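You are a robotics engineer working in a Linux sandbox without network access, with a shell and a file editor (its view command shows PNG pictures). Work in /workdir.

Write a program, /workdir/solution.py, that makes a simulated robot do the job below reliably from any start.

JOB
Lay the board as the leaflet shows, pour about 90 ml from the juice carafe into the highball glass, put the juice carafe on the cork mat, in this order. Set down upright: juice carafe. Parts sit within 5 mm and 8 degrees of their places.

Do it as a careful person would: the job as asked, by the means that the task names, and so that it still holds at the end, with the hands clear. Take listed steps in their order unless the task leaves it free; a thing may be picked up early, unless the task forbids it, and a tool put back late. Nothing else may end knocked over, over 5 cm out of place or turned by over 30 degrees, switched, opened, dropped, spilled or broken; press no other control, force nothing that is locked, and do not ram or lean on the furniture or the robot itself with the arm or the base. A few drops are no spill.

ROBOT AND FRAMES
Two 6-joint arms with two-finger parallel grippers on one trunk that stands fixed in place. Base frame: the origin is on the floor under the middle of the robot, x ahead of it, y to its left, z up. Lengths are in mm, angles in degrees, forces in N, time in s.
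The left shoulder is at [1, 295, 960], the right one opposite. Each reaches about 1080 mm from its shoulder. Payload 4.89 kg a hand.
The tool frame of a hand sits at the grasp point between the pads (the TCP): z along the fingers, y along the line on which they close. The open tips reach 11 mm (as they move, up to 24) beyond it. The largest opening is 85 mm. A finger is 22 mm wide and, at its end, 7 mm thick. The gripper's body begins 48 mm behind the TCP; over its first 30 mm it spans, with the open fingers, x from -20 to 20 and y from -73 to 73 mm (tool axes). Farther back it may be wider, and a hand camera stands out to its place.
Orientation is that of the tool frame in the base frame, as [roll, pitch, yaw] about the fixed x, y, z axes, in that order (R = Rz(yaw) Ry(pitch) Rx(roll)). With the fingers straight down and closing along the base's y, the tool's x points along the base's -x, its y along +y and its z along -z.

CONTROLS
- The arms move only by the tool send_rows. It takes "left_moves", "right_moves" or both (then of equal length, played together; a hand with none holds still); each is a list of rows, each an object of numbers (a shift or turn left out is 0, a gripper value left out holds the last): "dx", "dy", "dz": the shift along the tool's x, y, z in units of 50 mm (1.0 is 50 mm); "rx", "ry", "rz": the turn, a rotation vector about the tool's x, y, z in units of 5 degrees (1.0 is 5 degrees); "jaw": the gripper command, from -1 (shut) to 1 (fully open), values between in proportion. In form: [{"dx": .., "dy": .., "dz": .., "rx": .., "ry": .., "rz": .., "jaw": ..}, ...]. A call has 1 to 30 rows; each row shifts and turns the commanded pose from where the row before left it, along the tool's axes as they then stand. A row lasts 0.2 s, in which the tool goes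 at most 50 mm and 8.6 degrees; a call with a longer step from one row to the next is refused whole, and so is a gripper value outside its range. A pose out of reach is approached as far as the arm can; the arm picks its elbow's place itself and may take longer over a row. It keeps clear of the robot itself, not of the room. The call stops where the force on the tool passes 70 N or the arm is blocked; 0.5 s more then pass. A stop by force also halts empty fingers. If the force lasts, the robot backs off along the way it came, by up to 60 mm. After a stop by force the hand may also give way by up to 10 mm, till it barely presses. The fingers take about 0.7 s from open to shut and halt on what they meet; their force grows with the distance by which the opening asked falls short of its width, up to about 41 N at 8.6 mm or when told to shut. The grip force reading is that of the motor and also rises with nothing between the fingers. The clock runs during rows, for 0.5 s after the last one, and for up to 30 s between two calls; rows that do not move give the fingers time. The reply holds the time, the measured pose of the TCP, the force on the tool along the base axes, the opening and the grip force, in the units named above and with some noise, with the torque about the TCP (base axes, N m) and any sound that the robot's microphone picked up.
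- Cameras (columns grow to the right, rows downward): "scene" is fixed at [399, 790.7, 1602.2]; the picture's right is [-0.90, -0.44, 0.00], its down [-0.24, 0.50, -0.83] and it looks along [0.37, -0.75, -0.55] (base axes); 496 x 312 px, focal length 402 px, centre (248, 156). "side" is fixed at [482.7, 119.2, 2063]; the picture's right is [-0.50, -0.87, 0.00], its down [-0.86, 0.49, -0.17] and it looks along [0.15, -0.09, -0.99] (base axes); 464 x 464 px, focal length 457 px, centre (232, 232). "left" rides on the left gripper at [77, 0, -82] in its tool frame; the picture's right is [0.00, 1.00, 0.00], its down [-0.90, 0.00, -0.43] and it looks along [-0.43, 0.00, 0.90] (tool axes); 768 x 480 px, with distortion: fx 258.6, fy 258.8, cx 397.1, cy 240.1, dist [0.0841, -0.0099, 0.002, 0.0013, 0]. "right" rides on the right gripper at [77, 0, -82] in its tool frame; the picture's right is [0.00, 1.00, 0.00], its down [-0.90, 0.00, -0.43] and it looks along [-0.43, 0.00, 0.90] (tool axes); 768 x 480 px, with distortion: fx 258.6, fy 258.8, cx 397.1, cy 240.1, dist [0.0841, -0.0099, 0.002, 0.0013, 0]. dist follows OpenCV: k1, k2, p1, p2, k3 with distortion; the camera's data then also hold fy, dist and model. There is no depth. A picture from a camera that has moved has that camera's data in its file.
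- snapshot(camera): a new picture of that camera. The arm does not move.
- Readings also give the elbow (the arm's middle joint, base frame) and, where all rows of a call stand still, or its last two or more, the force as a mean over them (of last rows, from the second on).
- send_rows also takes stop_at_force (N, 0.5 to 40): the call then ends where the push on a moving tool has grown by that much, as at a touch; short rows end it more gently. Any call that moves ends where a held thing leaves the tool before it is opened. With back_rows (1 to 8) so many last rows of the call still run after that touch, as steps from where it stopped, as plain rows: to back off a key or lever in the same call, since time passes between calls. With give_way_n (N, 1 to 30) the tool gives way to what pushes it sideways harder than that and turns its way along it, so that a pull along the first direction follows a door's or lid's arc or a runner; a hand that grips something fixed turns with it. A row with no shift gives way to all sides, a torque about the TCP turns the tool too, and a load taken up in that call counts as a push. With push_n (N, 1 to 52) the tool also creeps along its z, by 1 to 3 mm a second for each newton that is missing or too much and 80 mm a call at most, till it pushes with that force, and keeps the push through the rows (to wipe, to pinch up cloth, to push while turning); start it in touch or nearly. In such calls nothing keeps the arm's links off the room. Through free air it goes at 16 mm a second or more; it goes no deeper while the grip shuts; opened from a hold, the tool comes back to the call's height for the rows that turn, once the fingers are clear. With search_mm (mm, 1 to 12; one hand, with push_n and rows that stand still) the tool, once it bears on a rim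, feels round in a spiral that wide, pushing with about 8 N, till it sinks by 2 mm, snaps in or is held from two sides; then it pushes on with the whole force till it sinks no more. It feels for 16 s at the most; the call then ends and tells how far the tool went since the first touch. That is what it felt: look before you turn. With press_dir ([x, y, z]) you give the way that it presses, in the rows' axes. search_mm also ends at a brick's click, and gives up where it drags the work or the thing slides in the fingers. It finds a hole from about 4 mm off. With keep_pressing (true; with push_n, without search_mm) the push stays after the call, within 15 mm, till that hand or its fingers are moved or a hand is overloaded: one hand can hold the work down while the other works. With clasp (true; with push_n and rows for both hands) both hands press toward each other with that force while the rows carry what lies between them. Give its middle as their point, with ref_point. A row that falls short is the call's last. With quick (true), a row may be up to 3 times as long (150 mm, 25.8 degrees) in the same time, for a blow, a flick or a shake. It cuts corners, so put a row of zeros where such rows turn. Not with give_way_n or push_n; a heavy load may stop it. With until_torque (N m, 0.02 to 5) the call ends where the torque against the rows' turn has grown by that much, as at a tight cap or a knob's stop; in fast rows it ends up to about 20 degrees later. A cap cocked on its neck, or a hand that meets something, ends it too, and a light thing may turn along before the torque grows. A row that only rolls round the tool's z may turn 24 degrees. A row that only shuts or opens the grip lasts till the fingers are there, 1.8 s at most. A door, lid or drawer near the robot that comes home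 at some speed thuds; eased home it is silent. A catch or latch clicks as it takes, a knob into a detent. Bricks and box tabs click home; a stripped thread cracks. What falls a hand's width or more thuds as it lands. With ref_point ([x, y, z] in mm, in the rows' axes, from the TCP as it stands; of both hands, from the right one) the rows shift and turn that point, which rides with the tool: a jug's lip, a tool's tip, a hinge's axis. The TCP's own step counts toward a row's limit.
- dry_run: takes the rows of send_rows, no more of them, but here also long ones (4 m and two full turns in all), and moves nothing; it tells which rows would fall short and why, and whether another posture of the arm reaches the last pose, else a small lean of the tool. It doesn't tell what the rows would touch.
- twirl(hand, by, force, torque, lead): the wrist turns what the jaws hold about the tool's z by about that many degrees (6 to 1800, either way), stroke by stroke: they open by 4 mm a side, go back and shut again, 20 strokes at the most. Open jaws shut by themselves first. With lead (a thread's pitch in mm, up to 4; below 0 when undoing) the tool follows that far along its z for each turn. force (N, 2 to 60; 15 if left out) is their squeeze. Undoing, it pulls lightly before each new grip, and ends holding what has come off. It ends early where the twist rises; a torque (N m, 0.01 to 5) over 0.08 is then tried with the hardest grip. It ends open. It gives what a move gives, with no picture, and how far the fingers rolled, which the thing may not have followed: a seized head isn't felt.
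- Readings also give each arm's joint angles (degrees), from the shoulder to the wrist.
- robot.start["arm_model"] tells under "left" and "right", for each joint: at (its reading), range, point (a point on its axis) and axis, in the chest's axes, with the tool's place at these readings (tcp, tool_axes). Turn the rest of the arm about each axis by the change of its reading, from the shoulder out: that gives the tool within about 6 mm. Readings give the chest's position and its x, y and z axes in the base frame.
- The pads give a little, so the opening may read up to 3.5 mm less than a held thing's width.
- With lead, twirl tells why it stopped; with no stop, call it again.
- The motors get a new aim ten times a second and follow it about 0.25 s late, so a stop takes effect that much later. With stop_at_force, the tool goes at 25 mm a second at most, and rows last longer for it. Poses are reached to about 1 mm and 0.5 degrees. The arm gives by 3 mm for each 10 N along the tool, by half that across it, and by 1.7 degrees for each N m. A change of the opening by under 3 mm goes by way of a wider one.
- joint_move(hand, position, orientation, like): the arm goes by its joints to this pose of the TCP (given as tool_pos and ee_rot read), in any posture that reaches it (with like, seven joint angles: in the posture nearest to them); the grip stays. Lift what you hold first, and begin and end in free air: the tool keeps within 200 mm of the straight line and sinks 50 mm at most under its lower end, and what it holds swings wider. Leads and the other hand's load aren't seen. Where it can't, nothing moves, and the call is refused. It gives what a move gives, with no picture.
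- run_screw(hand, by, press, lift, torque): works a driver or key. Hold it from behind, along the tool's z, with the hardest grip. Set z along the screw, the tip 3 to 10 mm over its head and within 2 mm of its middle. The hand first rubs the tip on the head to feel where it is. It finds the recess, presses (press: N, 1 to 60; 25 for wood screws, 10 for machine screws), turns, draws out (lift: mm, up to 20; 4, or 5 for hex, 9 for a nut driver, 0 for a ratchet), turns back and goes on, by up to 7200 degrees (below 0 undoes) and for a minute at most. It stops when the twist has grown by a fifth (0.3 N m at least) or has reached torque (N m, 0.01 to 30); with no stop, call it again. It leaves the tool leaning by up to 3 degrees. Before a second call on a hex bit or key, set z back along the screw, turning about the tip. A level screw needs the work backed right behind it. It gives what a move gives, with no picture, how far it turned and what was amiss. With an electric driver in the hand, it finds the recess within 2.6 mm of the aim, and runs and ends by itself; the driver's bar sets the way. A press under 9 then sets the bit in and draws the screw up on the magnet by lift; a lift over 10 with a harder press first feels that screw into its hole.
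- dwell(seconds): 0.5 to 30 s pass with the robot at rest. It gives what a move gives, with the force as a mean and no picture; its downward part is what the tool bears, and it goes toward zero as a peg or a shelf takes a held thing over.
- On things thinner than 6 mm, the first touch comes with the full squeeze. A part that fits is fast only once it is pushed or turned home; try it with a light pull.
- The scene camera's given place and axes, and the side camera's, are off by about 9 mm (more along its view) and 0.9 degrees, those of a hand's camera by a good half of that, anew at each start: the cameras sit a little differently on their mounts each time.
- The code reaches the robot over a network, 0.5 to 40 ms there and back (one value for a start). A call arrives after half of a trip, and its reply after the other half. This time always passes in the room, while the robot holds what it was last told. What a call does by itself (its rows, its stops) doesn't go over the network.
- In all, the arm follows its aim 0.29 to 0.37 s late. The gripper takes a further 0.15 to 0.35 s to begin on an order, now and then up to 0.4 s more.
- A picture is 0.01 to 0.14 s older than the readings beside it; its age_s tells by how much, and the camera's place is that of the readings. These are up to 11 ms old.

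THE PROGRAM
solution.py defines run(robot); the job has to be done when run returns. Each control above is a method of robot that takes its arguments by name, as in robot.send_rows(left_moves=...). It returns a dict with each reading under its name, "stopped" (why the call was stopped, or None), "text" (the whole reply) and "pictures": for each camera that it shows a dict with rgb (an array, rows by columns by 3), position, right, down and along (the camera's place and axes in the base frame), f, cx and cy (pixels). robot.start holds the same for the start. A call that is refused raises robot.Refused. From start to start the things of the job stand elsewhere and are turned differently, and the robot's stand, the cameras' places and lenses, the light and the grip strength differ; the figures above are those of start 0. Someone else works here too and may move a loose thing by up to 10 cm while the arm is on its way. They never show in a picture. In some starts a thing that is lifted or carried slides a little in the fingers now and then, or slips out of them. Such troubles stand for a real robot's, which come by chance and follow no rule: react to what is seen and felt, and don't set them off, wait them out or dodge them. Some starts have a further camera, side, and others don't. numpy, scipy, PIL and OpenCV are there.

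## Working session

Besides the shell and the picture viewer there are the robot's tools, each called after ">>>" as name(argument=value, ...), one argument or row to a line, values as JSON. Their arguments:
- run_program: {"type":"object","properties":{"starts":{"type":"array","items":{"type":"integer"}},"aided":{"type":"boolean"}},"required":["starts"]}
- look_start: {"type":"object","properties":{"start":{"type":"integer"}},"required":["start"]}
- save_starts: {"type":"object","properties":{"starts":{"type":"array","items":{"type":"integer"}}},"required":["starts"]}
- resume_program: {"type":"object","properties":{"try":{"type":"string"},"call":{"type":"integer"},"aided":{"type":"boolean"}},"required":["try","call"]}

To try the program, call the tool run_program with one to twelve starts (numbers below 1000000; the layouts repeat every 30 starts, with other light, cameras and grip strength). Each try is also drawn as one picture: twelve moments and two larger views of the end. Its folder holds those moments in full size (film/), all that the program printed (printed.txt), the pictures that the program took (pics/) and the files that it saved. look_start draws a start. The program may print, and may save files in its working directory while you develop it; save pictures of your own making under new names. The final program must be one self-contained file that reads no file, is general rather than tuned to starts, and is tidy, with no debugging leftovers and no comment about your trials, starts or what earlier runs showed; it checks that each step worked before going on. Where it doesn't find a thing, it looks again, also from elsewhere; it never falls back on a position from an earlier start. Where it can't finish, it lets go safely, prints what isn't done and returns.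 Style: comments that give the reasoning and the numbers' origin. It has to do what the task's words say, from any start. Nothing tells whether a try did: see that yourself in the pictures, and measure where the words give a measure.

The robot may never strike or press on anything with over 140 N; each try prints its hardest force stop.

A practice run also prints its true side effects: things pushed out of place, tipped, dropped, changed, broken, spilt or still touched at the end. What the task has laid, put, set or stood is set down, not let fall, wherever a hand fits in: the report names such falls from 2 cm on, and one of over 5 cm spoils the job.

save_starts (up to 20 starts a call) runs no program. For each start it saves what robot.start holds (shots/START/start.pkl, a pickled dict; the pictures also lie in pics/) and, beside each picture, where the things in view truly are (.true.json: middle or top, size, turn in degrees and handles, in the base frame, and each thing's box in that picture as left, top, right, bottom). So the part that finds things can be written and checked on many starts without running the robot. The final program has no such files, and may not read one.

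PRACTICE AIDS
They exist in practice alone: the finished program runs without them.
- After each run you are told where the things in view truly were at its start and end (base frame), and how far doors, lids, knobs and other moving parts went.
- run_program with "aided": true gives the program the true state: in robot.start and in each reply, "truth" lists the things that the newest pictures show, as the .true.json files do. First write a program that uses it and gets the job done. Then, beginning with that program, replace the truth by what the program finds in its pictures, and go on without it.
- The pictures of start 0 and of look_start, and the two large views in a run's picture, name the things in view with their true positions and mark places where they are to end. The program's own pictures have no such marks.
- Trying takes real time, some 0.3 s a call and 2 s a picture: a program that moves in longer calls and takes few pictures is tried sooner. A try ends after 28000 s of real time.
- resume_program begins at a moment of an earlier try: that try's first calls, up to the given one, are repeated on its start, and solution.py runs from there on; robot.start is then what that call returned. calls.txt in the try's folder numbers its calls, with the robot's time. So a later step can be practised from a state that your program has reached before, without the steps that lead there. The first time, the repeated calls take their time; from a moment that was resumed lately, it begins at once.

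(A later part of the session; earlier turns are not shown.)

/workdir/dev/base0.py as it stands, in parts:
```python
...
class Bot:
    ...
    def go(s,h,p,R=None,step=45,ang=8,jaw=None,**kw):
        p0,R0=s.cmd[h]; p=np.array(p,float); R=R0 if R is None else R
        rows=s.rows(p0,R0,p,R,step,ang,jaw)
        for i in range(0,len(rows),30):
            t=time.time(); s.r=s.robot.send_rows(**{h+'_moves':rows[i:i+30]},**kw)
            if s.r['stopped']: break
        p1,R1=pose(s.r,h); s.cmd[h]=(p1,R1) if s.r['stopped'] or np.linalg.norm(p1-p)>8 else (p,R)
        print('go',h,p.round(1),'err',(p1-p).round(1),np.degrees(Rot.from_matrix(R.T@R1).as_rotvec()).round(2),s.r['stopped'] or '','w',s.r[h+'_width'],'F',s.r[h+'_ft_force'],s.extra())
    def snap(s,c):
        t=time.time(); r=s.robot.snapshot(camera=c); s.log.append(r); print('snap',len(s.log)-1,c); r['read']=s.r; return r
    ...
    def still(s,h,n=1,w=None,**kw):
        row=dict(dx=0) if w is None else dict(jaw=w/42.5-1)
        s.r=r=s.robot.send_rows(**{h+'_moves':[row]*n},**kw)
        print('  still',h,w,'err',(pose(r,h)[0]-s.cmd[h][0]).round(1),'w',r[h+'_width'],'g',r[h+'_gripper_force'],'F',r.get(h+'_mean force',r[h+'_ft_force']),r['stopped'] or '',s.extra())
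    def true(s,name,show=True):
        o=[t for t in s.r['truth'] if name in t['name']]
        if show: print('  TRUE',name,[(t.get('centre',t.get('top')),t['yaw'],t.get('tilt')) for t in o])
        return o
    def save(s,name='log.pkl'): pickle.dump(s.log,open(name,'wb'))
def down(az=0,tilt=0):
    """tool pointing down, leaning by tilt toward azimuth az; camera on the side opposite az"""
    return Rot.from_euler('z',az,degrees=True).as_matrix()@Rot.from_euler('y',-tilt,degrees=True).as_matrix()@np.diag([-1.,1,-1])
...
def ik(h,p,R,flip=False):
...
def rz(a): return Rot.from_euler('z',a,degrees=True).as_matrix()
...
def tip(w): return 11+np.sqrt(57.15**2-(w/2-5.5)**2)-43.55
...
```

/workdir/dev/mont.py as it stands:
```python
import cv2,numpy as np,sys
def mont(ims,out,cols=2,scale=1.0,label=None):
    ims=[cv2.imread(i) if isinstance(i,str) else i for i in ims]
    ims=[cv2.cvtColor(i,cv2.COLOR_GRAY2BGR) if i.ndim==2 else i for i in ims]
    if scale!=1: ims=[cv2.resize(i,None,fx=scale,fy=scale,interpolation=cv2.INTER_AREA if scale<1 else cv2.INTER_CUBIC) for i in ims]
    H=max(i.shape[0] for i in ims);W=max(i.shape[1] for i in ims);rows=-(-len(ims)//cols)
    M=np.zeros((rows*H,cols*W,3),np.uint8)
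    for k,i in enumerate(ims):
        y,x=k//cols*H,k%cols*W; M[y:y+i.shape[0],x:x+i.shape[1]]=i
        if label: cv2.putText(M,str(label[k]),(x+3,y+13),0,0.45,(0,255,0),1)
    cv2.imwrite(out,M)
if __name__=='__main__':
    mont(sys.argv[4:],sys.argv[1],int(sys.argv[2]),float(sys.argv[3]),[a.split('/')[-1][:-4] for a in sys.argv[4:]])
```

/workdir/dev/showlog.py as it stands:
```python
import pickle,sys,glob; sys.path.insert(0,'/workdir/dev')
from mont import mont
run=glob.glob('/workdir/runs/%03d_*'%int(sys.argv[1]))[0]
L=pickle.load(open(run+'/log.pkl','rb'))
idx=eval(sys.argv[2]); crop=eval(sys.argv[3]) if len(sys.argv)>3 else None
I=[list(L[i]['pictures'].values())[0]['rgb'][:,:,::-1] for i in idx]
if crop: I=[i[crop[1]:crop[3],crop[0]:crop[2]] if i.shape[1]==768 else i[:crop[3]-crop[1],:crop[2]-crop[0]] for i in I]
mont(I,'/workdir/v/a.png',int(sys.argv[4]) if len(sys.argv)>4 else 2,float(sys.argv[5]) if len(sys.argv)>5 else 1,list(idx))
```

View /workdir/v/a.png

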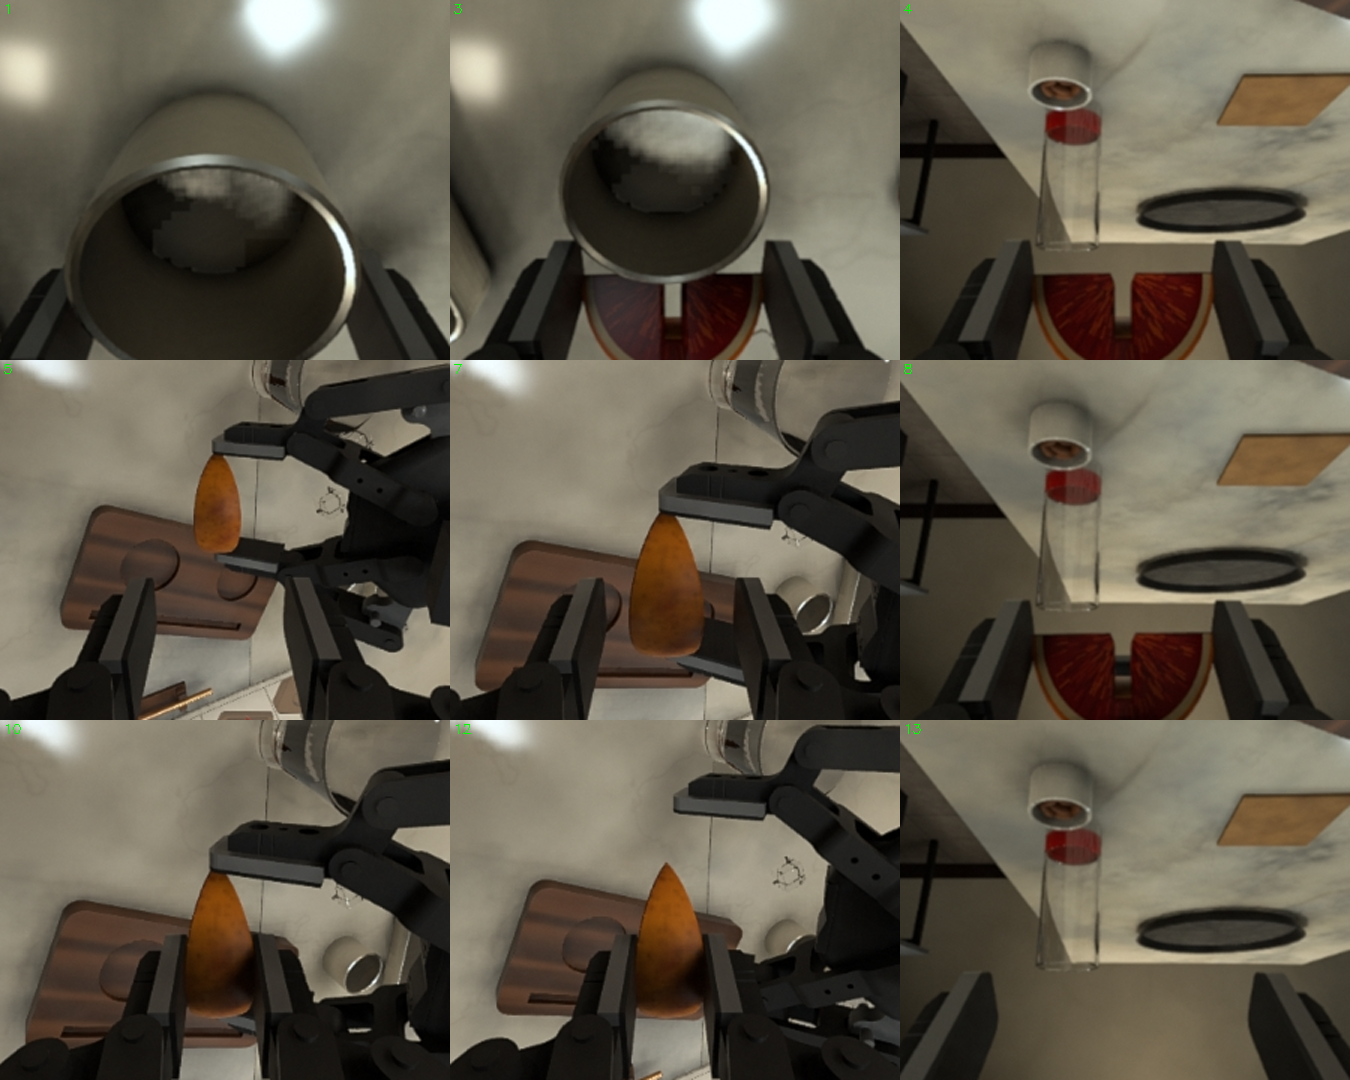

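```bash
cd /workdir; cat > dev/vis0.py <<'E'
import numpy as np, cv2, pickle, glob, time
from scipy.spatial.transform import Rotation as Rot
from scipy.optimize import least_squares
from mont import mont
np.set_printoptions(suppress=True,precision=2,linewidth=180)
MOUNT={k:np.zeros(6) for k in('left','right','scene','side')}
class View:
    def __init__(s,name,pic):
        s.name=name; s.rgb=pic['rgb']; s.p0=np.array(pic['position']); s.R0=Rot.from_matrix(np.array([pic['right'],pic['down'],pic['along']]).T).as_matrix()
        s.K=np.array([[pic['f'],0,pic['cx']],[0,pic.get('fy',pic['f']),pic['cy']],[0,0,1]]); s.dist=np.array(pic.get('dist',np.zeros(5)),float)
    def pose(s,m=None):
        m=MOUNT[s.name] if m is None else m
        return s.p0+s.R0@m[:3], s.R0@Rot.from_rotvec(m[3:6],degrees=True).as_matrix()
    def project(s,P):
        p,R=s.pose(); c=(P-p)@R; z=np.maximum(c[...,2],1); x=c[...,0]/z;y=c[...,1]/z
        k1,k2,p1,p2,_=s.dist;r=np.minimum(x*x+y*y,4);g=1+k1*r+k2*r*r
        return np.stack([s.K[0,0]*(x*g+2*p1*x*y+p2*(r+2*x*x))+s.K[0,2],s.K[1,1]*(y*g+p1*(r+2*y*y)+2*p2*x*y)+s.K[1,2]],-1).astype('f4')
    def rays(s,uv):
        n=cv2.undistortPointsIter(np.asarray(uv,'f8').reshape(-1,1,2),s.K,s.dist,None,None,(3,30,1e-6))[:,0]
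        return np.c_[n,np.ones(len(n))]
    def onplane(s,uv,z):
        p,R=s.pose(); d=s.rays(uv)@R.T; return p+d*((z-p[2])/d[:,2:])
    def warp(s,im,P,interp=cv2.INTER_LINEAR): return cv2.remap(im,s.project(P),None,interp)
def load(n):
    L=pickle.load(open(glob.glob('/workdir/runs/%03d_*'%n)[0]+'/log.pkl','rb'))
    V=[]
    for r in L:
        v=View(*list(r['pictures'].items())[0]); v.truth=r.get('truth'); v.read=r.get('read'); V.append(v)
    return V
def grid(x0,x1,y0,y1,z,st=1.):
    y,x=np.meshgrid(np.arange(y0,y1,st),np.arange(x0,x1,st)); return np.stack([x,y,0*x+z],-1)
def veins(v,G):
    im=v.rgb.astype('f4')+4; g=im.mean(2); top=np.percentile(g,75)
    ch=cv2.GaussianBlur(np.log(im[...,0]/im[...,1]),(0,0),1.5); c0=np.median(ch[g>0.8*top])
    ok=(g>0.5*top)&(np.abs(ch-c0)<0.15)&(v.rgb.max(2)<245)
    ok=cv2.erode(ok.astype('u1'),np.ones((7,7),'u1'),borderValue=0)
    a=v.warp(np.log(g),G); m=v.warp(ok,G,0).astype('f4')
    p,_=v.pose(); d=np.linalg.norm(G-p,axis=-1); m*=(d*d/(p[2]-G[0,0,2])<900)
    bl=lambda s:cv2.GaussianBlur(a*m,(0,0),s)/(cv2.GaussianBlur(m,(0,0),s)+1e-4)
    b=(bl(1.5)-bl(4))*m
    b=b-cv2.GaussianBlur(b,(0,0),5)
    return np.tanh(b/0.01)*m,m
def calibrate(V,box,z=945.,verbose=True,freez=True):
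    for reach in (20,5,3):
        G=grid(*box,z); T=[veins(v,G) for v in V]; M=[]; h=24
        for i in range(len(V)):
            for j in range(i):
                both=cv2.blur(T[i][1]*T[j][1],(2*h+1,2*h+1))
                for r in range(h+reach,G.shape[0]-h-reach,32):
                    for c in range(h+reach,G.shape[1]-h-reach,32):
                        if both[r,c]<0.97: continue
                        n=cv2.matchTemplate(T[j][0][r-h-reach:r+h+reach+1,c-h-reach:c+h+reach+1],T[i][0][r-h:r+h+1,c-h:c+h+1],cv2.TM_CCOEFF_NORMED)
                        a,b=np.unravel_index(n.argmax(),n.shape)
                        if n[a,b]<0.55 or min(a,b)==0 or max(a,b)==2*reach: continue
                        w=n[a-1:a+2,b-1:b+2].astype(float); g=np.array([w[2,1]-w[0,1],w[1,2]-w[1,0]])/2
                        x=(w[2,2]+w[0,0]-w[0,2]-w[2,0])/4
                        H=-np.array([[w[2,1]+w[0,1]-2*w[1,1],x],[x,w[1,2]+w[1,0]-2*w[1,1]]])
                        if np.linalg.eigvalsh(H)[0]<0.01: continue
                        d=np.array([a,b])-reach+np.linalg.solve(H,g)
                        M.append((i,j,V[i].project(G[r,c]),V[j].project(G[r,c]+[*d,0]),np.linalg.cholesky(H/(1.1-n[a,b])/.3).T))
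        I=np.array([m[0] for m in M]);J=np.array([m[1] for m in M]);A=V[0].rays([m[2] for m in M]);B=V[0].rays([m[3] for m in M]);W=np.array([m[4] for m in M])
        def res(x):
            P=[v.pose(x[:6] if v.name=='left' else x[6:12]) for v in V]; p=np.array([a for a,_ in P]);R=np.array([a for _,a in P])
            zz=x[12] if freez else 945
            def hit(I,A):
                d=np.einsum('nij,nj->ni',R[I],A); return p[I,:2]+d[:,:2]*((zz-p[I,2])/d[:,2])[:,None]
            return np.r_[np.einsum('nij,nj->ni',W,hit(I,A)-hit(J,B)).ravel(),x[:12]/np.tile([4,4,4,.5,.5,.5],2)*.1]
        s=least_squares(res,np.r_[MOUNT['left'],MOUNT['right'],z],loss='soft_l1',f_scale=.5)
        s=least_squares(res,s.x,loss='cauchy',f_scale=.3)
        MOUNT['left'],MOUNT['right'],z=s.x[:6],s.x[6:12],s.x[12]
        if verbose: print(len(M),s.x,'mad',np.median(np.abs(s.fun)).round(3))
    if verbose: print('sd',np.sqrt(np.diag(np.linalg.pinv(s.jac.T@s.jac)))*np.median(np.abs(s.fun))*1.5)
    return T
E
cd dev; python3 - <<'E'
from vis0 import *
V=load(6); U=[V[i] for i in (4,5,6,7,12,13,14,15,16,17,18,20,21)]
t=time.time(); T=calibrate(U,(400,1050,-750,550)); print(time.time()-t)
mont([(128+120*T[i][0]).astype('u1') for i in (1,2,6,7)],'../v/a.png',2,.7)
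T=calibrate(U,(400,1050,-750,550),freez=False)
pickle.dump(MOUNT,open('m6.pkl','wb'))
E
```

```text
844 [ -5.13   5.52  -4.89  -0.12   0.     0.41   0.52   6.09  -3.85   0.27   0.04  -0.55 944.58] mad 0.203
842 [ -4.95   5.6   -4.89  -0.1   -0.01   0.4    0.46   6.1   -3.79   0.27   0.05  -0.54 944.54] mad 0.177
848 [ -4.88   5.6   -4.91  -0.1   -0.01   0.39   0.46   6.11  -3.79   0.27   0.06  -0.54 944.55] mad 0.179
sd [0.08 0.06 0.05 0.01 0.01 0.01 0.05 0.05 0.05 0.01 0.01 0.   0.05]
11.86838412284851
860 [ -4.99   5.74  -5.22  -0.1   -0.02   0.4    0.48   6.4   -4.1    0.29   0.06  -0.55 945.  ] mad 0.192
844 [ -4.94   5.75  -5.22  -0.1   -0.02   0.39   0.47   6.37  -4.13   0.28   0.06  -0.55 945.  ] mad 0.182
848 [ -4.9    5.74  -5.22  -0.11  -0.02   0.39   0.47   6.37  -4.12   0.28   0.06  -0.54 945.  ] mad 0.186
sd [0.08 0.06 0.04 0.01 0.01 0.01 0.05 0.04 0.03 0.01 0.01 0.01 0.  ]
```

View /workdir/v/a.png

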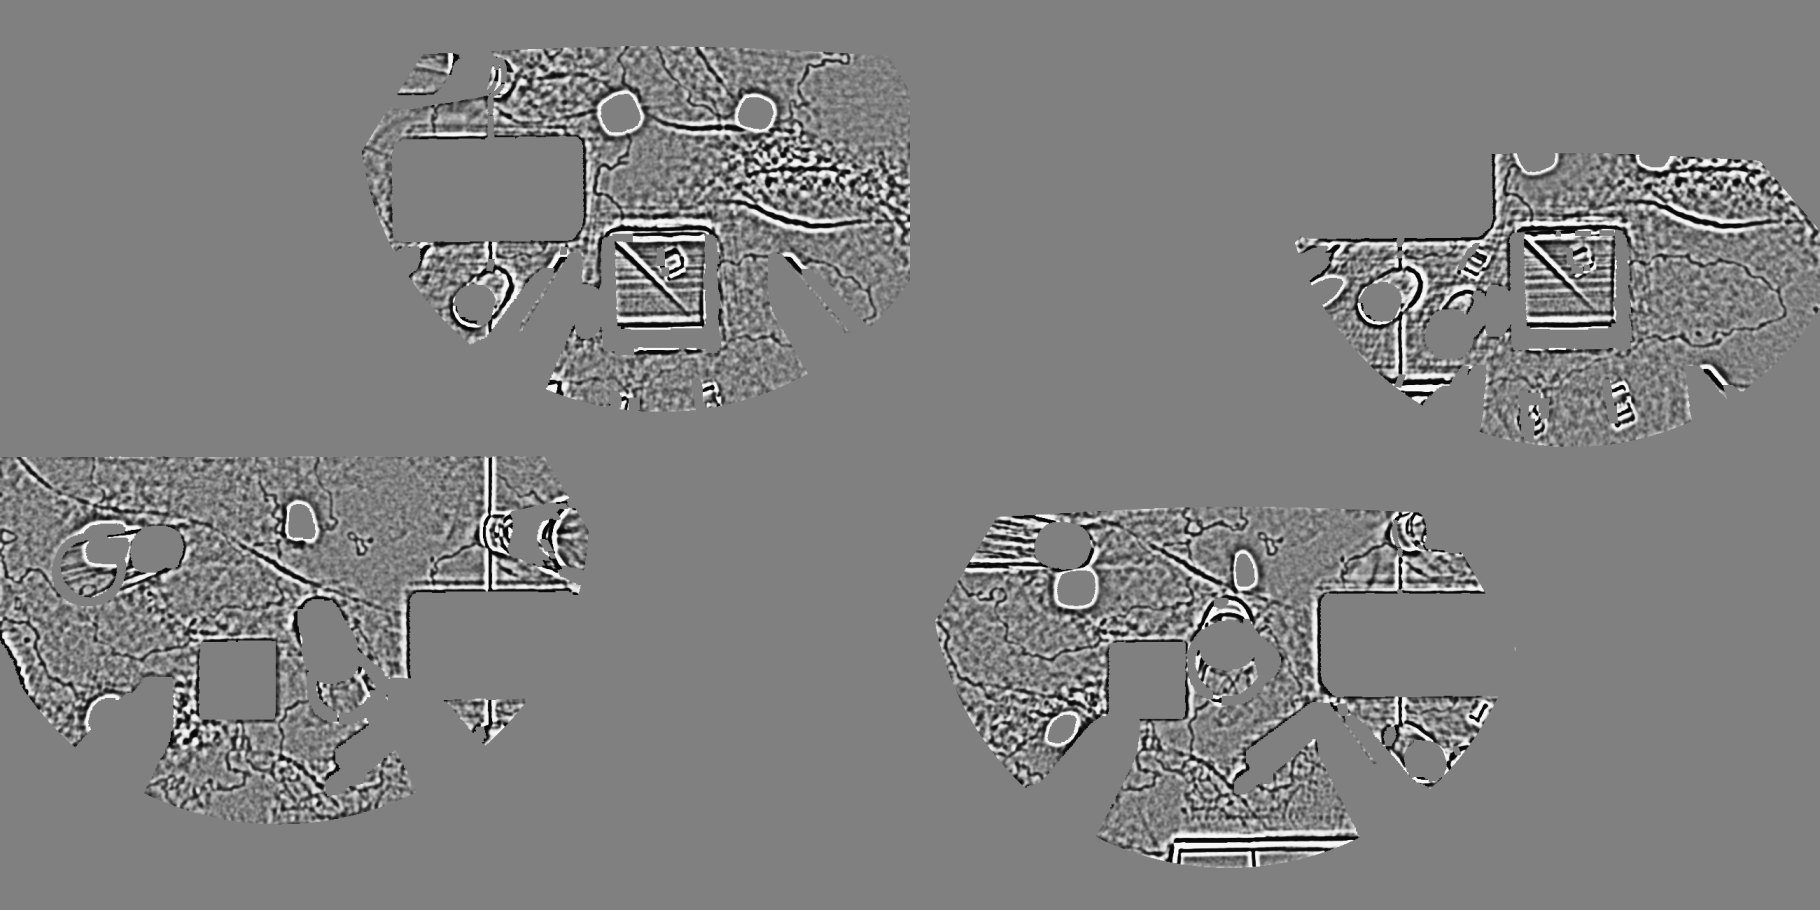

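```bash
cd /workdir/dev; python3 - <<'E'
from vis0 import *
import vis0
V=load(6); U=[V[i] for i in (4,5,6,7,12,13,14,15,16,17,18,20,21)]
MOUNT.update(pickle.load(open('m6.pkl','rb')))
K0=V[0].K.copy()
import io,contextlib
for off,fs in ((-.5,1),(0,1.002),(0,.998),(.5,1)):
    for v in V: v.K=K0.copy(); v.K[:2,2]+=off; v.K[[0,1],[0,1]]*=fs
    o=io.StringIO()
    with contextlib.redirect_stdout(o): calibrate(U,(400,1050,-750,550))
    print(off,fs,o.getvalue().splitlines()[2])
    if off==-.5: keep=dict(MOUNT)
for v in V: v.K=K0.copy(); v.K[:2,2]-=.5
MOUNT.update(keep);pickle.dump(MOUNT,open('m6.pkl','wb'))
def patch(v,c,yaw,w,h,st):
    a,b=np.meshgrid(np.arange(-w,w,st),-np.arange(-h,h,st)); R=Rot.from_euler('z',yaw,degrees=True).as_matrix()
    im=v.warp(v.rgb[:,:,::-1].copy(),np.array(c)+a[...,None]*R[:,0]+b[...,None]*R[:,1],cv2.INTER_CUBIC)
    im=(255*(im/255.)**.7).astype('u1')
    for x in range(-w,w,10):
        for y in range(-h,h,10): cv2.circle(im,(int((x+w)/st),int((y+h)/st)),2 if x%50==0 and y%50==0 else 0,(0,255,0),-1)
    return im
ims=[patch(V[i],[663,-40,967],91,130,70,.3) for i in (13,21)]
ims+=[patch(V[20],[803,-211,965],-53,130,70,.3),np.hstack([patch(V[i],[634,-296,1090],-176,50,50,.23) for i in (15,16)])]
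mont(ims,'../v/a.png',2)
E
sed -i "s/\[\[pic\['f'\],0,pic\['cx'\]\],\[0,pic.get('fy',pic\['f'\]),pic\['cy'\]\]/[[pic['f'],0,pic['cx']-.5],[0,pic.get('fy',pic['f']),pic['cy']-.5]/" vis0.py
```

```text
-0.5 1 847 [ -5.48   5.51  -4.67  -0.03  -0.04   0.44  -0.15   5.85  -3.59   0.33   0.06  -0.53 944.48] mad 0.16
0 1.002 848 [ -4.77   5.33  -5.36  -0.13  -0.02   0.38   0.41   5.93  -4.29   0.25   0.07  -0.54 944.46] mad 0.186
0 0.998 843 [ -4.93   5.85  -4.45  -0.08  -0.01   0.4    0.5    6.3   -3.31   0.3    0.04  -0.54 944.64] mad 0.18
0.5 1 846 [ -4.45   5.7   -5.06  -0.19   0.03   0.36   0.99   6.39  -3.96   0.22   0.06  -0.54 944.6 ] mad 0.234
```

View /workdir/v/a.png

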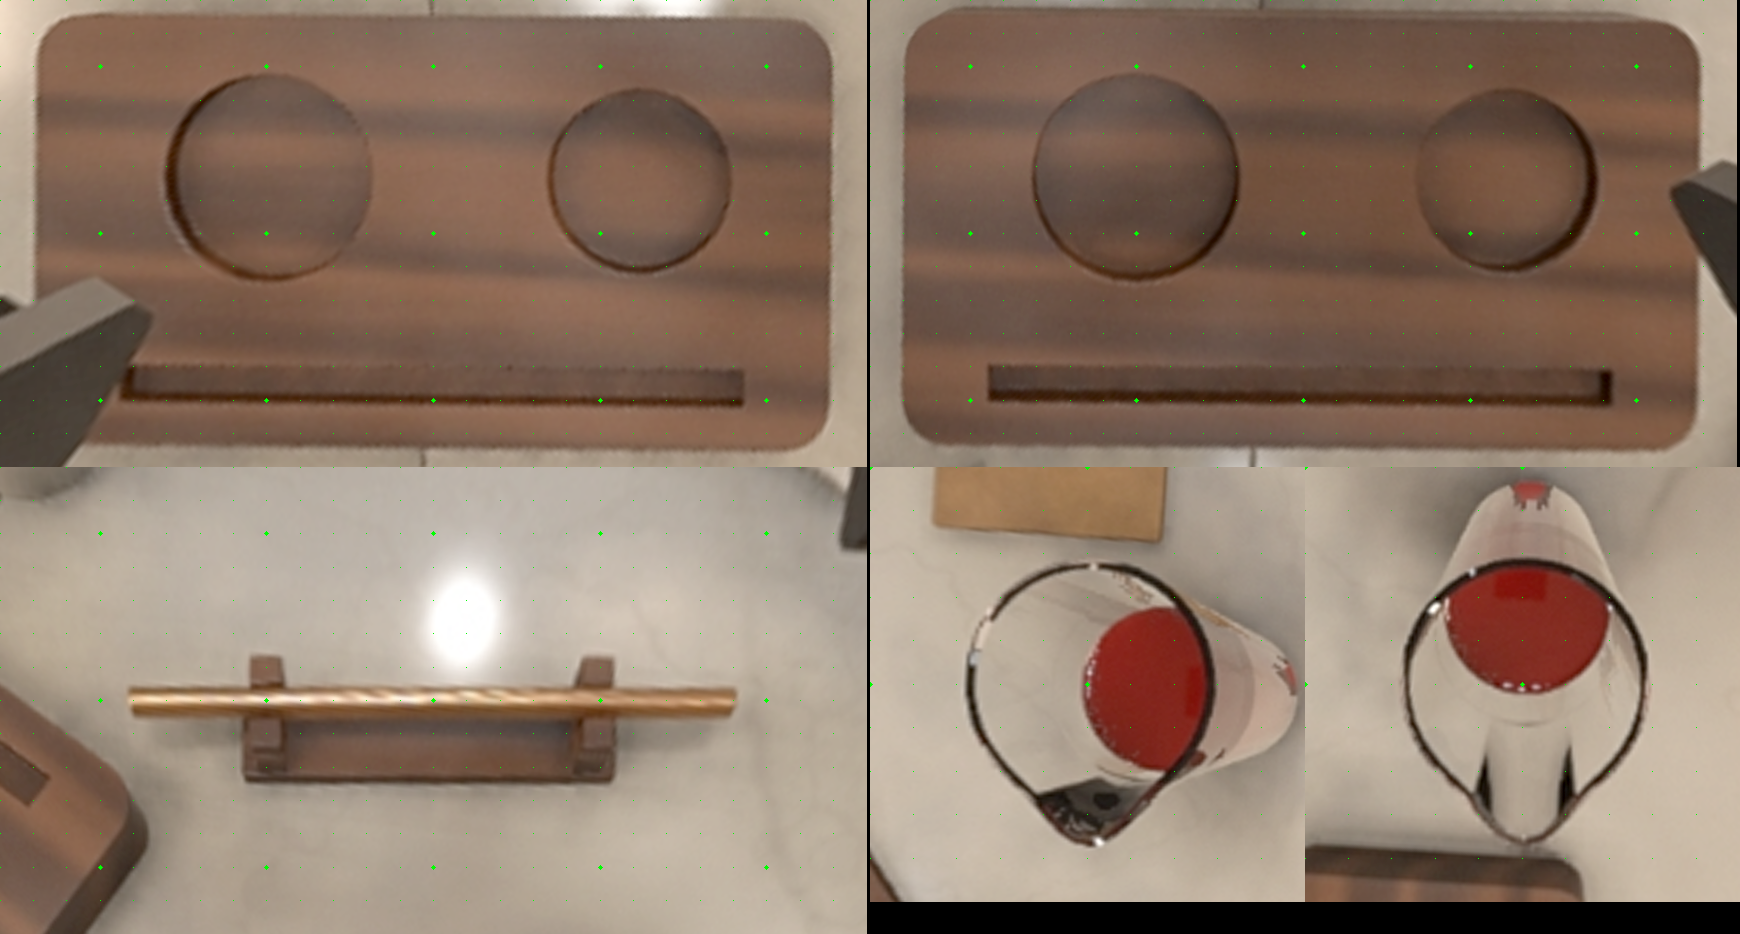

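```bash
cd /workdir
cat dev/base0.py > solution.py; cat >> solution.py <<'E'
def run(robot):
    b=Bot(robot)
    T={}
    for t in robot.start['truth']: T.setdefault(t['name'].split()[-1] if 'rocks' not in t['name'] else 'rocks',[]).append((np.array(t.get('centre',t.get('top'))),t['yaw']))
    B,by=T['board'][0]
    def onb(x,y,z): return np.r_[(B+rz(by)@[x,y,0])[:2],z]
    def at(c,z): return np.r_[c[:2],z]
    def fix(h):
        p,R=b.cmd[h]; b.still(h); b.go(h,2*p-pose(b.r,h)[0]); 
    def land(h,p,f=3):
        b.go(h,p+Z*9,step=20); fix(h); b.snap(h); b.go(h,b.cmd[h][0]-Z*14,step=2,stop_at_force=f); print('   LANDED',(pose(b.r,h)[0]-p).round(1)); b.still(h,3)
    h='right'; c=T['glass'][0][0]; R=down(0,25)
    b.go(h,at(c,1160),R); b.go(h,at(c,1072),step=20); b.still(h,1,0); b.go(h,at(c,1130),step=10); b.still(h,10); b.snap(h)
    G=onb(-50,16,962)
    b.go(h,G+Z*160,down(25,25),step=25); land(h,G+Z*127); b.still(h,1,85); b.go(h,G+Z*200,step=20); b.snap(h); b.true('highball')
    b.go(h,[500,-350,1250],down(0))
    h='left'
    for c,y in T['cube']:
        az=(y+45)%90-45; R=down(az,15); low=tip(28)*np.cos(.262)+11*np.sin(.262)
        p=c-R[:,2]*16
        b.go(h,p+Z*150,R,jaw=0.3); b.go(h,p,step=25); b.still(h,1,23); b.go(h,p+Z*60,step=15); b.snap(h); b.go(h,at(p,1160),step=30)
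        R=down(-30,15); p=G+Z*140-R[:,2]*16
        b.go(h,p+Z*45,R,step=30); fix(h); b.go(h,b.cmd[h][0]-Z*45,step=10); b.snap(h); b.still(h,3,33); b.go(h,p+Z*60,step=15); b.snap(h); b.snap('scene'); b.true('cube')
    c,y=T['wedge'][0]; R=down(y); p=at(c,999+tip(22)-15)
    b.go(h,[760,150,1100],down(-60),jaw=0); b.go(h,p+Z*50,R); b.snap(h); b.go(h,p,step=10); b.still(h,1,16)
    for k in (2,5,10,15,40): b.go(h,p+Z*k,step=3); b.still(h,3); b.true('wedge'); b.true('cup')
    b.snap(h)
    b.go(h,[740,130,1100]); b.go(h,[600,100,1170])
    p=onb(-50-28.3,16,1107+14+tip(22)-15); print(ik(h,p+Z*22,down(by)))
    b.go(h,p+Z*24,down(by),step=20); fix(h); b.snap(h); p=b.cmd[h][0]-Z*24
    for k in (15,10,5,2,0,-1,-2): b.go(h,p+Z*k,step=3); b.still(h,3); b.true('wedge')
    b.snap(h); b.still(h,3,40); b.true('wedge'); b.go(h,p+Z*25,step=10); b.snap(h); b.true('wedge'); b.true('highball')
    b.go(h,[500,250,1250],down(-40))
    b.save()
E
```

```text
(no output)
```

>>> run_program(
  starts=[18],
  aided=true,
)

```text
start 18: the program ran to its end; ended at 150 s after 118 calls; force stops 0; side effects: none; picture: runs/008_start18/film.png
truly, at the start (base frame, mm): serving board middle [719.0, -12.0, 956.0], turned -89.0 degrees; highball glass middle [694.0, -390.0, 1017.0], turned 140.0 degrees; large ice cube middle [635.0, 181.0, 959.0], turned 134.0 degrees; large ice cube middle [909.0, 293.0, 959.0], turned 177.0 degrees; large ice cube middle [675.0, 376.0, 963.0], turned 163.0 degrees; large ice cube middle [767.0, 367.0, 963.0], turned 64.0 degrees; notched orange wedge middle [838.0, 184.0, 983.0], turned -101.0 degrees; almond ramekin middle [545.0, -281.0, 962.0], turned -51.0 degrees; copper straw middle [859.0, 5.0, 965.0], turned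 -77.0 degrees; juice carafe middle [547.0, -185.0, 1018.0], turned 41.0 degrees; cork mat top [720.0, -260.0, 950.0], turned -90.0 degrees; rocks glass middle [510.0, 110.0, 1002.0], turned -79.0 degrees
truly, at the end (base frame, mm): serving board middle [719.0, -12.0, 956.0], turned -89.0 degrees; highball glass middle [734.0, 39.0, 1032.0], turned 166.0 degrees; large ice cube middle [740.0, 35.0, 986.0], turned 67.0 degrees; large ice cube middle [727.0, 43.0, 1014.0], turned 154.0 degrees; large ice cube middle [736.0, 36.0, 1042.0], turned 161.0 degrees; large ice cube middle [739.0, 40.0, 1070.0], turned 58.0 degrees; notched orange wedge middle [733.0, 66.0, 1103.0], turned -90.0 degrees; almond ramekin middle [545.0, -281.0, 962.0], turned -51.0 degrees; copper straw middle [859.0, 5.0, 965.0], turned -77.0 degrees; juice carafe middle [547.0, -185.0, 1018.0], turned 41.0 degrees; cork mat top [720.0, -260.0, 950.0], turned -90.0 degrees; rocks glass middle [510.0, 110.0, 1002.0], turned -78.0 degrees; cork mat middle [720.0, -260.0, 948.0], turned -90.0 degrees; ice pan middle [726.0, 400.0, 958.0], turned -121.0 degrees
.  -0.1]  w 21.6 F [-1.5, -1.0, -0.8] 
go left [ 600.  100. 1170.] err [-0.5 -0.3  1.5] [-0.1  0.1 -0.1]  w 21.6 F [0.3, 0.8, 0.3] 
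[ 17.53902348  39.7759024    0.          34.2773091   74.0532115
  90.         -71.46097652]
go left [ 733.6   66.6 1154.3] err [0.8 0.6 1.4] [-0.1 -0.   0.3]  w 21.6 F [-0.9, -0.2, -0.2] 
  still left None err [1.1 0.8 0.8] w 21.6 g 18.4 F [-0.08, -0.08, -0.1]  
go left [ 732.6   65.7 1153.6] err [1.3 0.9 1.1] [-0.1 -0.   0.3]  w 21.6 F [0.6, 1.6, -0.2] 
snap 21 left
go left [ 732.6   65.7 1144.6] err [-0.2  0.8  0.7] [-0.1 -0.   0.3]  w 21.6 F [-0.3, -0.6, -0.3] 
  still left None err [-0.1  0.8  0.6] w 21.6 g 19.2 F [0.01, 0.05, 0.16]  
  TRUE wedge [([733.0, 67.0, 1119.0], -90.0, 1)]
go left [ 732.6   65.7 1139.6] err [0.6 0.1 0.1] [-0.1 -0.   0.3]  w 21.6 F [0.3, 1.1, -0.1] 
  still left None err [0.6 0.1 0.1] w 21.6 g 19.2 F [-0.05, 0.24, -0.24]  
  TRUE wedge [([733.0, 67.0, 1114.0], -90.0, 1)]
go left [ 732.6   65.7 1134.6] err [-0.6  0.3 -0.3] [-0.1 -0.   0.3]  w 21.6 F [0.8, -1.1, -0.7] 
  still left None err [-0.6  0.3 -0.3] w 21.6 g 18.4 F [0.23, -0.65, 0.02]  
  TRUE wedge [([732.0, 67.0, 1108.0], -90.0, 1)]
go left [ 732.6   65.7 1131.6] err [-0.2  0.2 -0.2] [-0.1 -0.   0.3]  w 21.6 F [0.4, -0.6, -0.1] 
  still left None err [-0.3  0.2 -0.3] w 21.6 g 18.8 F [0.59, -0.4, 0.12]  
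  TRUE wedge [([732.0, 67.0, 1105.0], -90.0, 1)]
go left [ 732.6   65.7 1129.6] err [-0.2  0.4  0.1] [-0.1 -0.   0.3]  w 21.6 F [0.9, -0.4, 0.5] 
  still left None err [-0.2  0.4  0.1] w 21.6 g 18.8 F [0.33, -0.74, 0.43]  
  TRUE wedge [([732.0, 67.0, 1104.0], -90.0, 1)]
go left [ 732.6   65.7 1128.6] err [-0.3  0.3  1.1] [-0.1 -0.   0.3]  w 21.6 F [0.3, -1.0, 2.8] 
  still left None err [-0.3  0.3  1.1] w 21.6 g 19.1 F [0.03, -0.54, 2.67]  
  TRUE wedge [([732.0, 67.0, 1104.0], -90.0, 1)]
go left [ 732.6   65.7 1127.6] err [-0.3  0.2  2. ] [-0.2 -0.   0.3]  w 21.6 F [0.8, -0.1, 4.8] 
  still left None err [-0.3  0.2  2. ] w 21.6 g 19.3 F [0.59, -0.35, 4.64]  
  TRUE wedge [([732.0, 67.0, 1103.0], -90.0, 1)]
snap 22 left
  still left 40 err [-0.3  0.2  2.1] w 39.5 g 0.2 F [-0.1, -0.05, 0.21]  
  TRUE wedge [([733.0, 66.0, 1103.0], -90.0, 0)]
go left [ 732.6   65.7 1154.6] err [0.6 1.7 0.4] [-0.1 -0.   0.3]  w 39.5 F [0.3, -0.5, 0.2] 
snap 23 left
  TRUE wedge [([733.0, 66.0, 1103.0], -90.0, 0)]
  TRUE highball [([734.0, 39.0, 1032.0], 166.0, 0)]
go left [ 500.  250. 1250.] err [ 0.4  1.3 -1.4] [-0.2 -0.3  0.1]  w 39.5 F [0.1, -0.4, -0.2]
```

```bash
cd /workdir; grep -v ^snap runs/008_start18/printed.txt | sed -n '1,95p' | grep -v 'go left' | cut -c1-200; tail -2 runs/008_start18/calls.txt; python3 dev/showlog.py 8 '[0,1,3,4,5,16,17,19,20,21,22,23]' '(230,130,560,420)' 4 1.3
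```

```text
go right [ 694. -390. 1160.] err [-0.5  1.3 -0.5] [0.04 0.2  0.09]  w 85.2 F [1.0, 0.4, 0.2] 
go right [ 694. -390. 1072.] err [ 0.5  1.9 -0.5] [ 0.   0.1 -0. ]  w 85.2 F [-0.2, -0.6, 0.5] 
  still right 0 err [ 0.5  1.7 -0.4] w 58.8 g 33.2 F [-0.08, -0.48, -0.06]  
go right [ 694. -390. 1130.] err [ 1.   0.2 -0.2] [ 0.04 -0.    0.09]  w 58.8 F [0.4, 0.4, -2.6] 
  still right None err [ 1.   0.2 -0.3] w 58.8 g 33.4 F [-0.02, -0.15, -2.73]  
go right [ 734.1   38.3 1122. ] err [-1.  -0.7  0. ] [ 0.22  0.1  -0.18]  w 58.8 F [-0.6, 0.5, -2.9] 
go right [ 734.1   38.3 1098. ] err [-0.6 -0.8  0.5] [ 0.22  0.1  -0.18]  w 58.8 F [0.6, 0.7, -2.7] 
  still right None err [-0.3 -0.6  0.4] w 58.8 g 32.3 F [0.06, -0.18, -3.18]  
go right [ 734.4   38.8 1097.6] err [ 0.4 -0.4 -0.2] [ 0.22  0.1  -0.18]  w 58.8 F [0.4, 1.0, -3.0] 
go right [ 734.4   38.8 1083.6] err [-0.  -0.1  3.4] [ 0.12  0.1  -0.18] stopped in row 7 (right hand): the force on the tool changed by as much as was asked; the commanded pose now lies on the row's 
   LANDED [ 0.3  0.4 -2. ]
  still right None err [0.1 0.1 0. ] w 58.8 g 32.7 F [0.01, -0.01, -2.53]  
  still right 85 err [0.1 0.1 0.1] w 85.4 g 0.1 F [0.03, -0.03, -0.79]  
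go right [ 734.1   38.3 1162. ] err [ 0.2  0.5 -0.4] [ 0.1 -0.  -0. ]  w 85.4 F [-0.3, 0.3, 0.2] 
  TRUE highball [([734.0, 37.0, 1032.0], 165.0, 0)]
go right [ 500. -350. 1250.] err [-1.   0.5 -2.1] [-0.4 -0.1  0.1]  w 85.4 F [0.8, 0.3, 0.6] 
  still left 23 err [ 0.5  0.1 -0.1] w 27.9 g 19.1 F [4.53, -0.51, 25.16]  
  still left None err [-0.8 -0.3 -0.9] w 27.9 g 18.6 F [0.23, 0.28, -0.01]  
  still left 33 err [0.6 0.2 5.1] w 32.7 g 0.0 F [0.17, -0.15, 0.41]  {'heard': 'thud'}
  TRUE cube [([740.0, 34.0, 989.0], 66.0, 4), ([909.0, 293.0, 959.0], 177.0, 0), ([675.0, 376.0, 963.0], 163.0, 0), ([767.0, 367.0, 963.0], 64.0, 0)]
  still left 23 err [-0.8  2.1  0. ] w 28.0 g 18.9 F [-0.19, -0.07, -0.06]  
  still left None err [ 0.5 -0.5 -0.2] w 28.0 g 18.7 F [-0.07, 0.21, -0.16]  
  still left 33 err [ 0.2 -0.5  6.2] w 32.9 g 0.0 F [-0.23, -0.29, 0.83]  {'heard': 'thud'}
  TRUE cube [([739.0, 34.0, 987.0], 67.0, 3), ([727.0, 42.0, 1014.0], 151.0, 3), ([675.0, 376.0, 963.0], 163.0, 0), ([767.0, 367.0, 963.0], 64.0, 0)]
  still left 23 err [0.2 2.2 0. ] w 27.9 g 19.0 F [-2.87, -2.25, 20.81]  
  still left None err [-2.8  0.1  1.7] w 27.9 g 18.9 F [0.1, 0.23, -0.13]  
  still left 33 err [-1.   0.   8.4] w 33.0 g 0.0 F [-0.33, -0.55, 1.19]  
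  TRUE cube [([739.0, 34.0, 986.0], 67.0, 0), ([727.0, 42.0, 1014.0], 154.0, 0), ([736.0, 35.0, 1042.0], 161.0, 0), ([770.0, 370.0, 963.0], 63.0, 0)]
  still left 23 err [-0.6 -0.7  0. ] w 28.0 g 19.1 F [-0.02, 0.02, 0.05]  
  still left None err [-3.   0.2  2. ] w 28.0 g 19.0 F [0.15, -0.08, -0.2]  
  still left 33 err [-0.2 -0.1  0.4] w 32.6 g 0.2 F [-0.35, -0.31, 0.87]  
  TRUE cube [([740.0, 35.0, 986.0], 67.0, 0), ([727.0, 43.0, 1014.0], 154.0, 0), ([736.0, 36.0, 1042.0], 161.0, 0), ([739.0, 39.0, 1070.0], 58.0, 0)]
  still left 16 err [-0.2 -0.2  1.2] w 21.6 g 19.0 F [-0.02, 0.05, 1.56]  
  still left None err [-0.2 -0.4  0.5] w 21.6 g 19.1 F [0.08, 0.02, -0.33]  
  TRUE wedge [([838.0, 184.0, 985.0], -101.0, 1)]
  TRUE cup [([843.0, 209.0, 965.0], -101.0, 0)]
  still left None err [0.5 0.2 0.8] w 21.6 g 19.2 F [0.16, -0.67, 0.03]  
  TRUE wedge [([838.0, 185.0, 988.0], -101.0, 1)]
  TRUE cup [([843.0, 209.0, 965.0], -101.0, 0)]
  still left None err [ 1.3 -0.3 -0. ] w 21.6 g 19.1 F [0.12, -0.02, -0.04]  
  TRUE wedge [([839.0, 184.0, 992.0], -101.0, 1)]
  TRUE cup [([843.0, 209.0, 965.0], -101.0, 0)]
  still left None err [ 1.2 -0.5  0.3] w 21.6 g 18.9 F [-0.07, 0.05, -0.33]  
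  TRUE wedge [([839.0, 184.0, 998.0], -101.0, 1)]
  TRUE cup [([843.0, 209.0, 965.0], -101.0, 0)]
  still left None err [ 0.9  0.1 -0.2] w 21.6 g 18.4 F [0.1, -0.08, -0.17]  
  TRUE wedge [([839.0, 185.0, 1022.0], -101.0, 1)]
  TRUE cup [([843.0, 209.0, 965.0], -101.0, 0)]
[ 17.53902348  39.7759024    0.          34.2773091   74.0532115
  90.         -71.46097652]
  still left None err [1.1 0.8 0.8] w 21.6 g 18.4 F [-0.08, -0.08, -0.1]  
117 147.7 s snapshot
118 149.8 s send_rows
```

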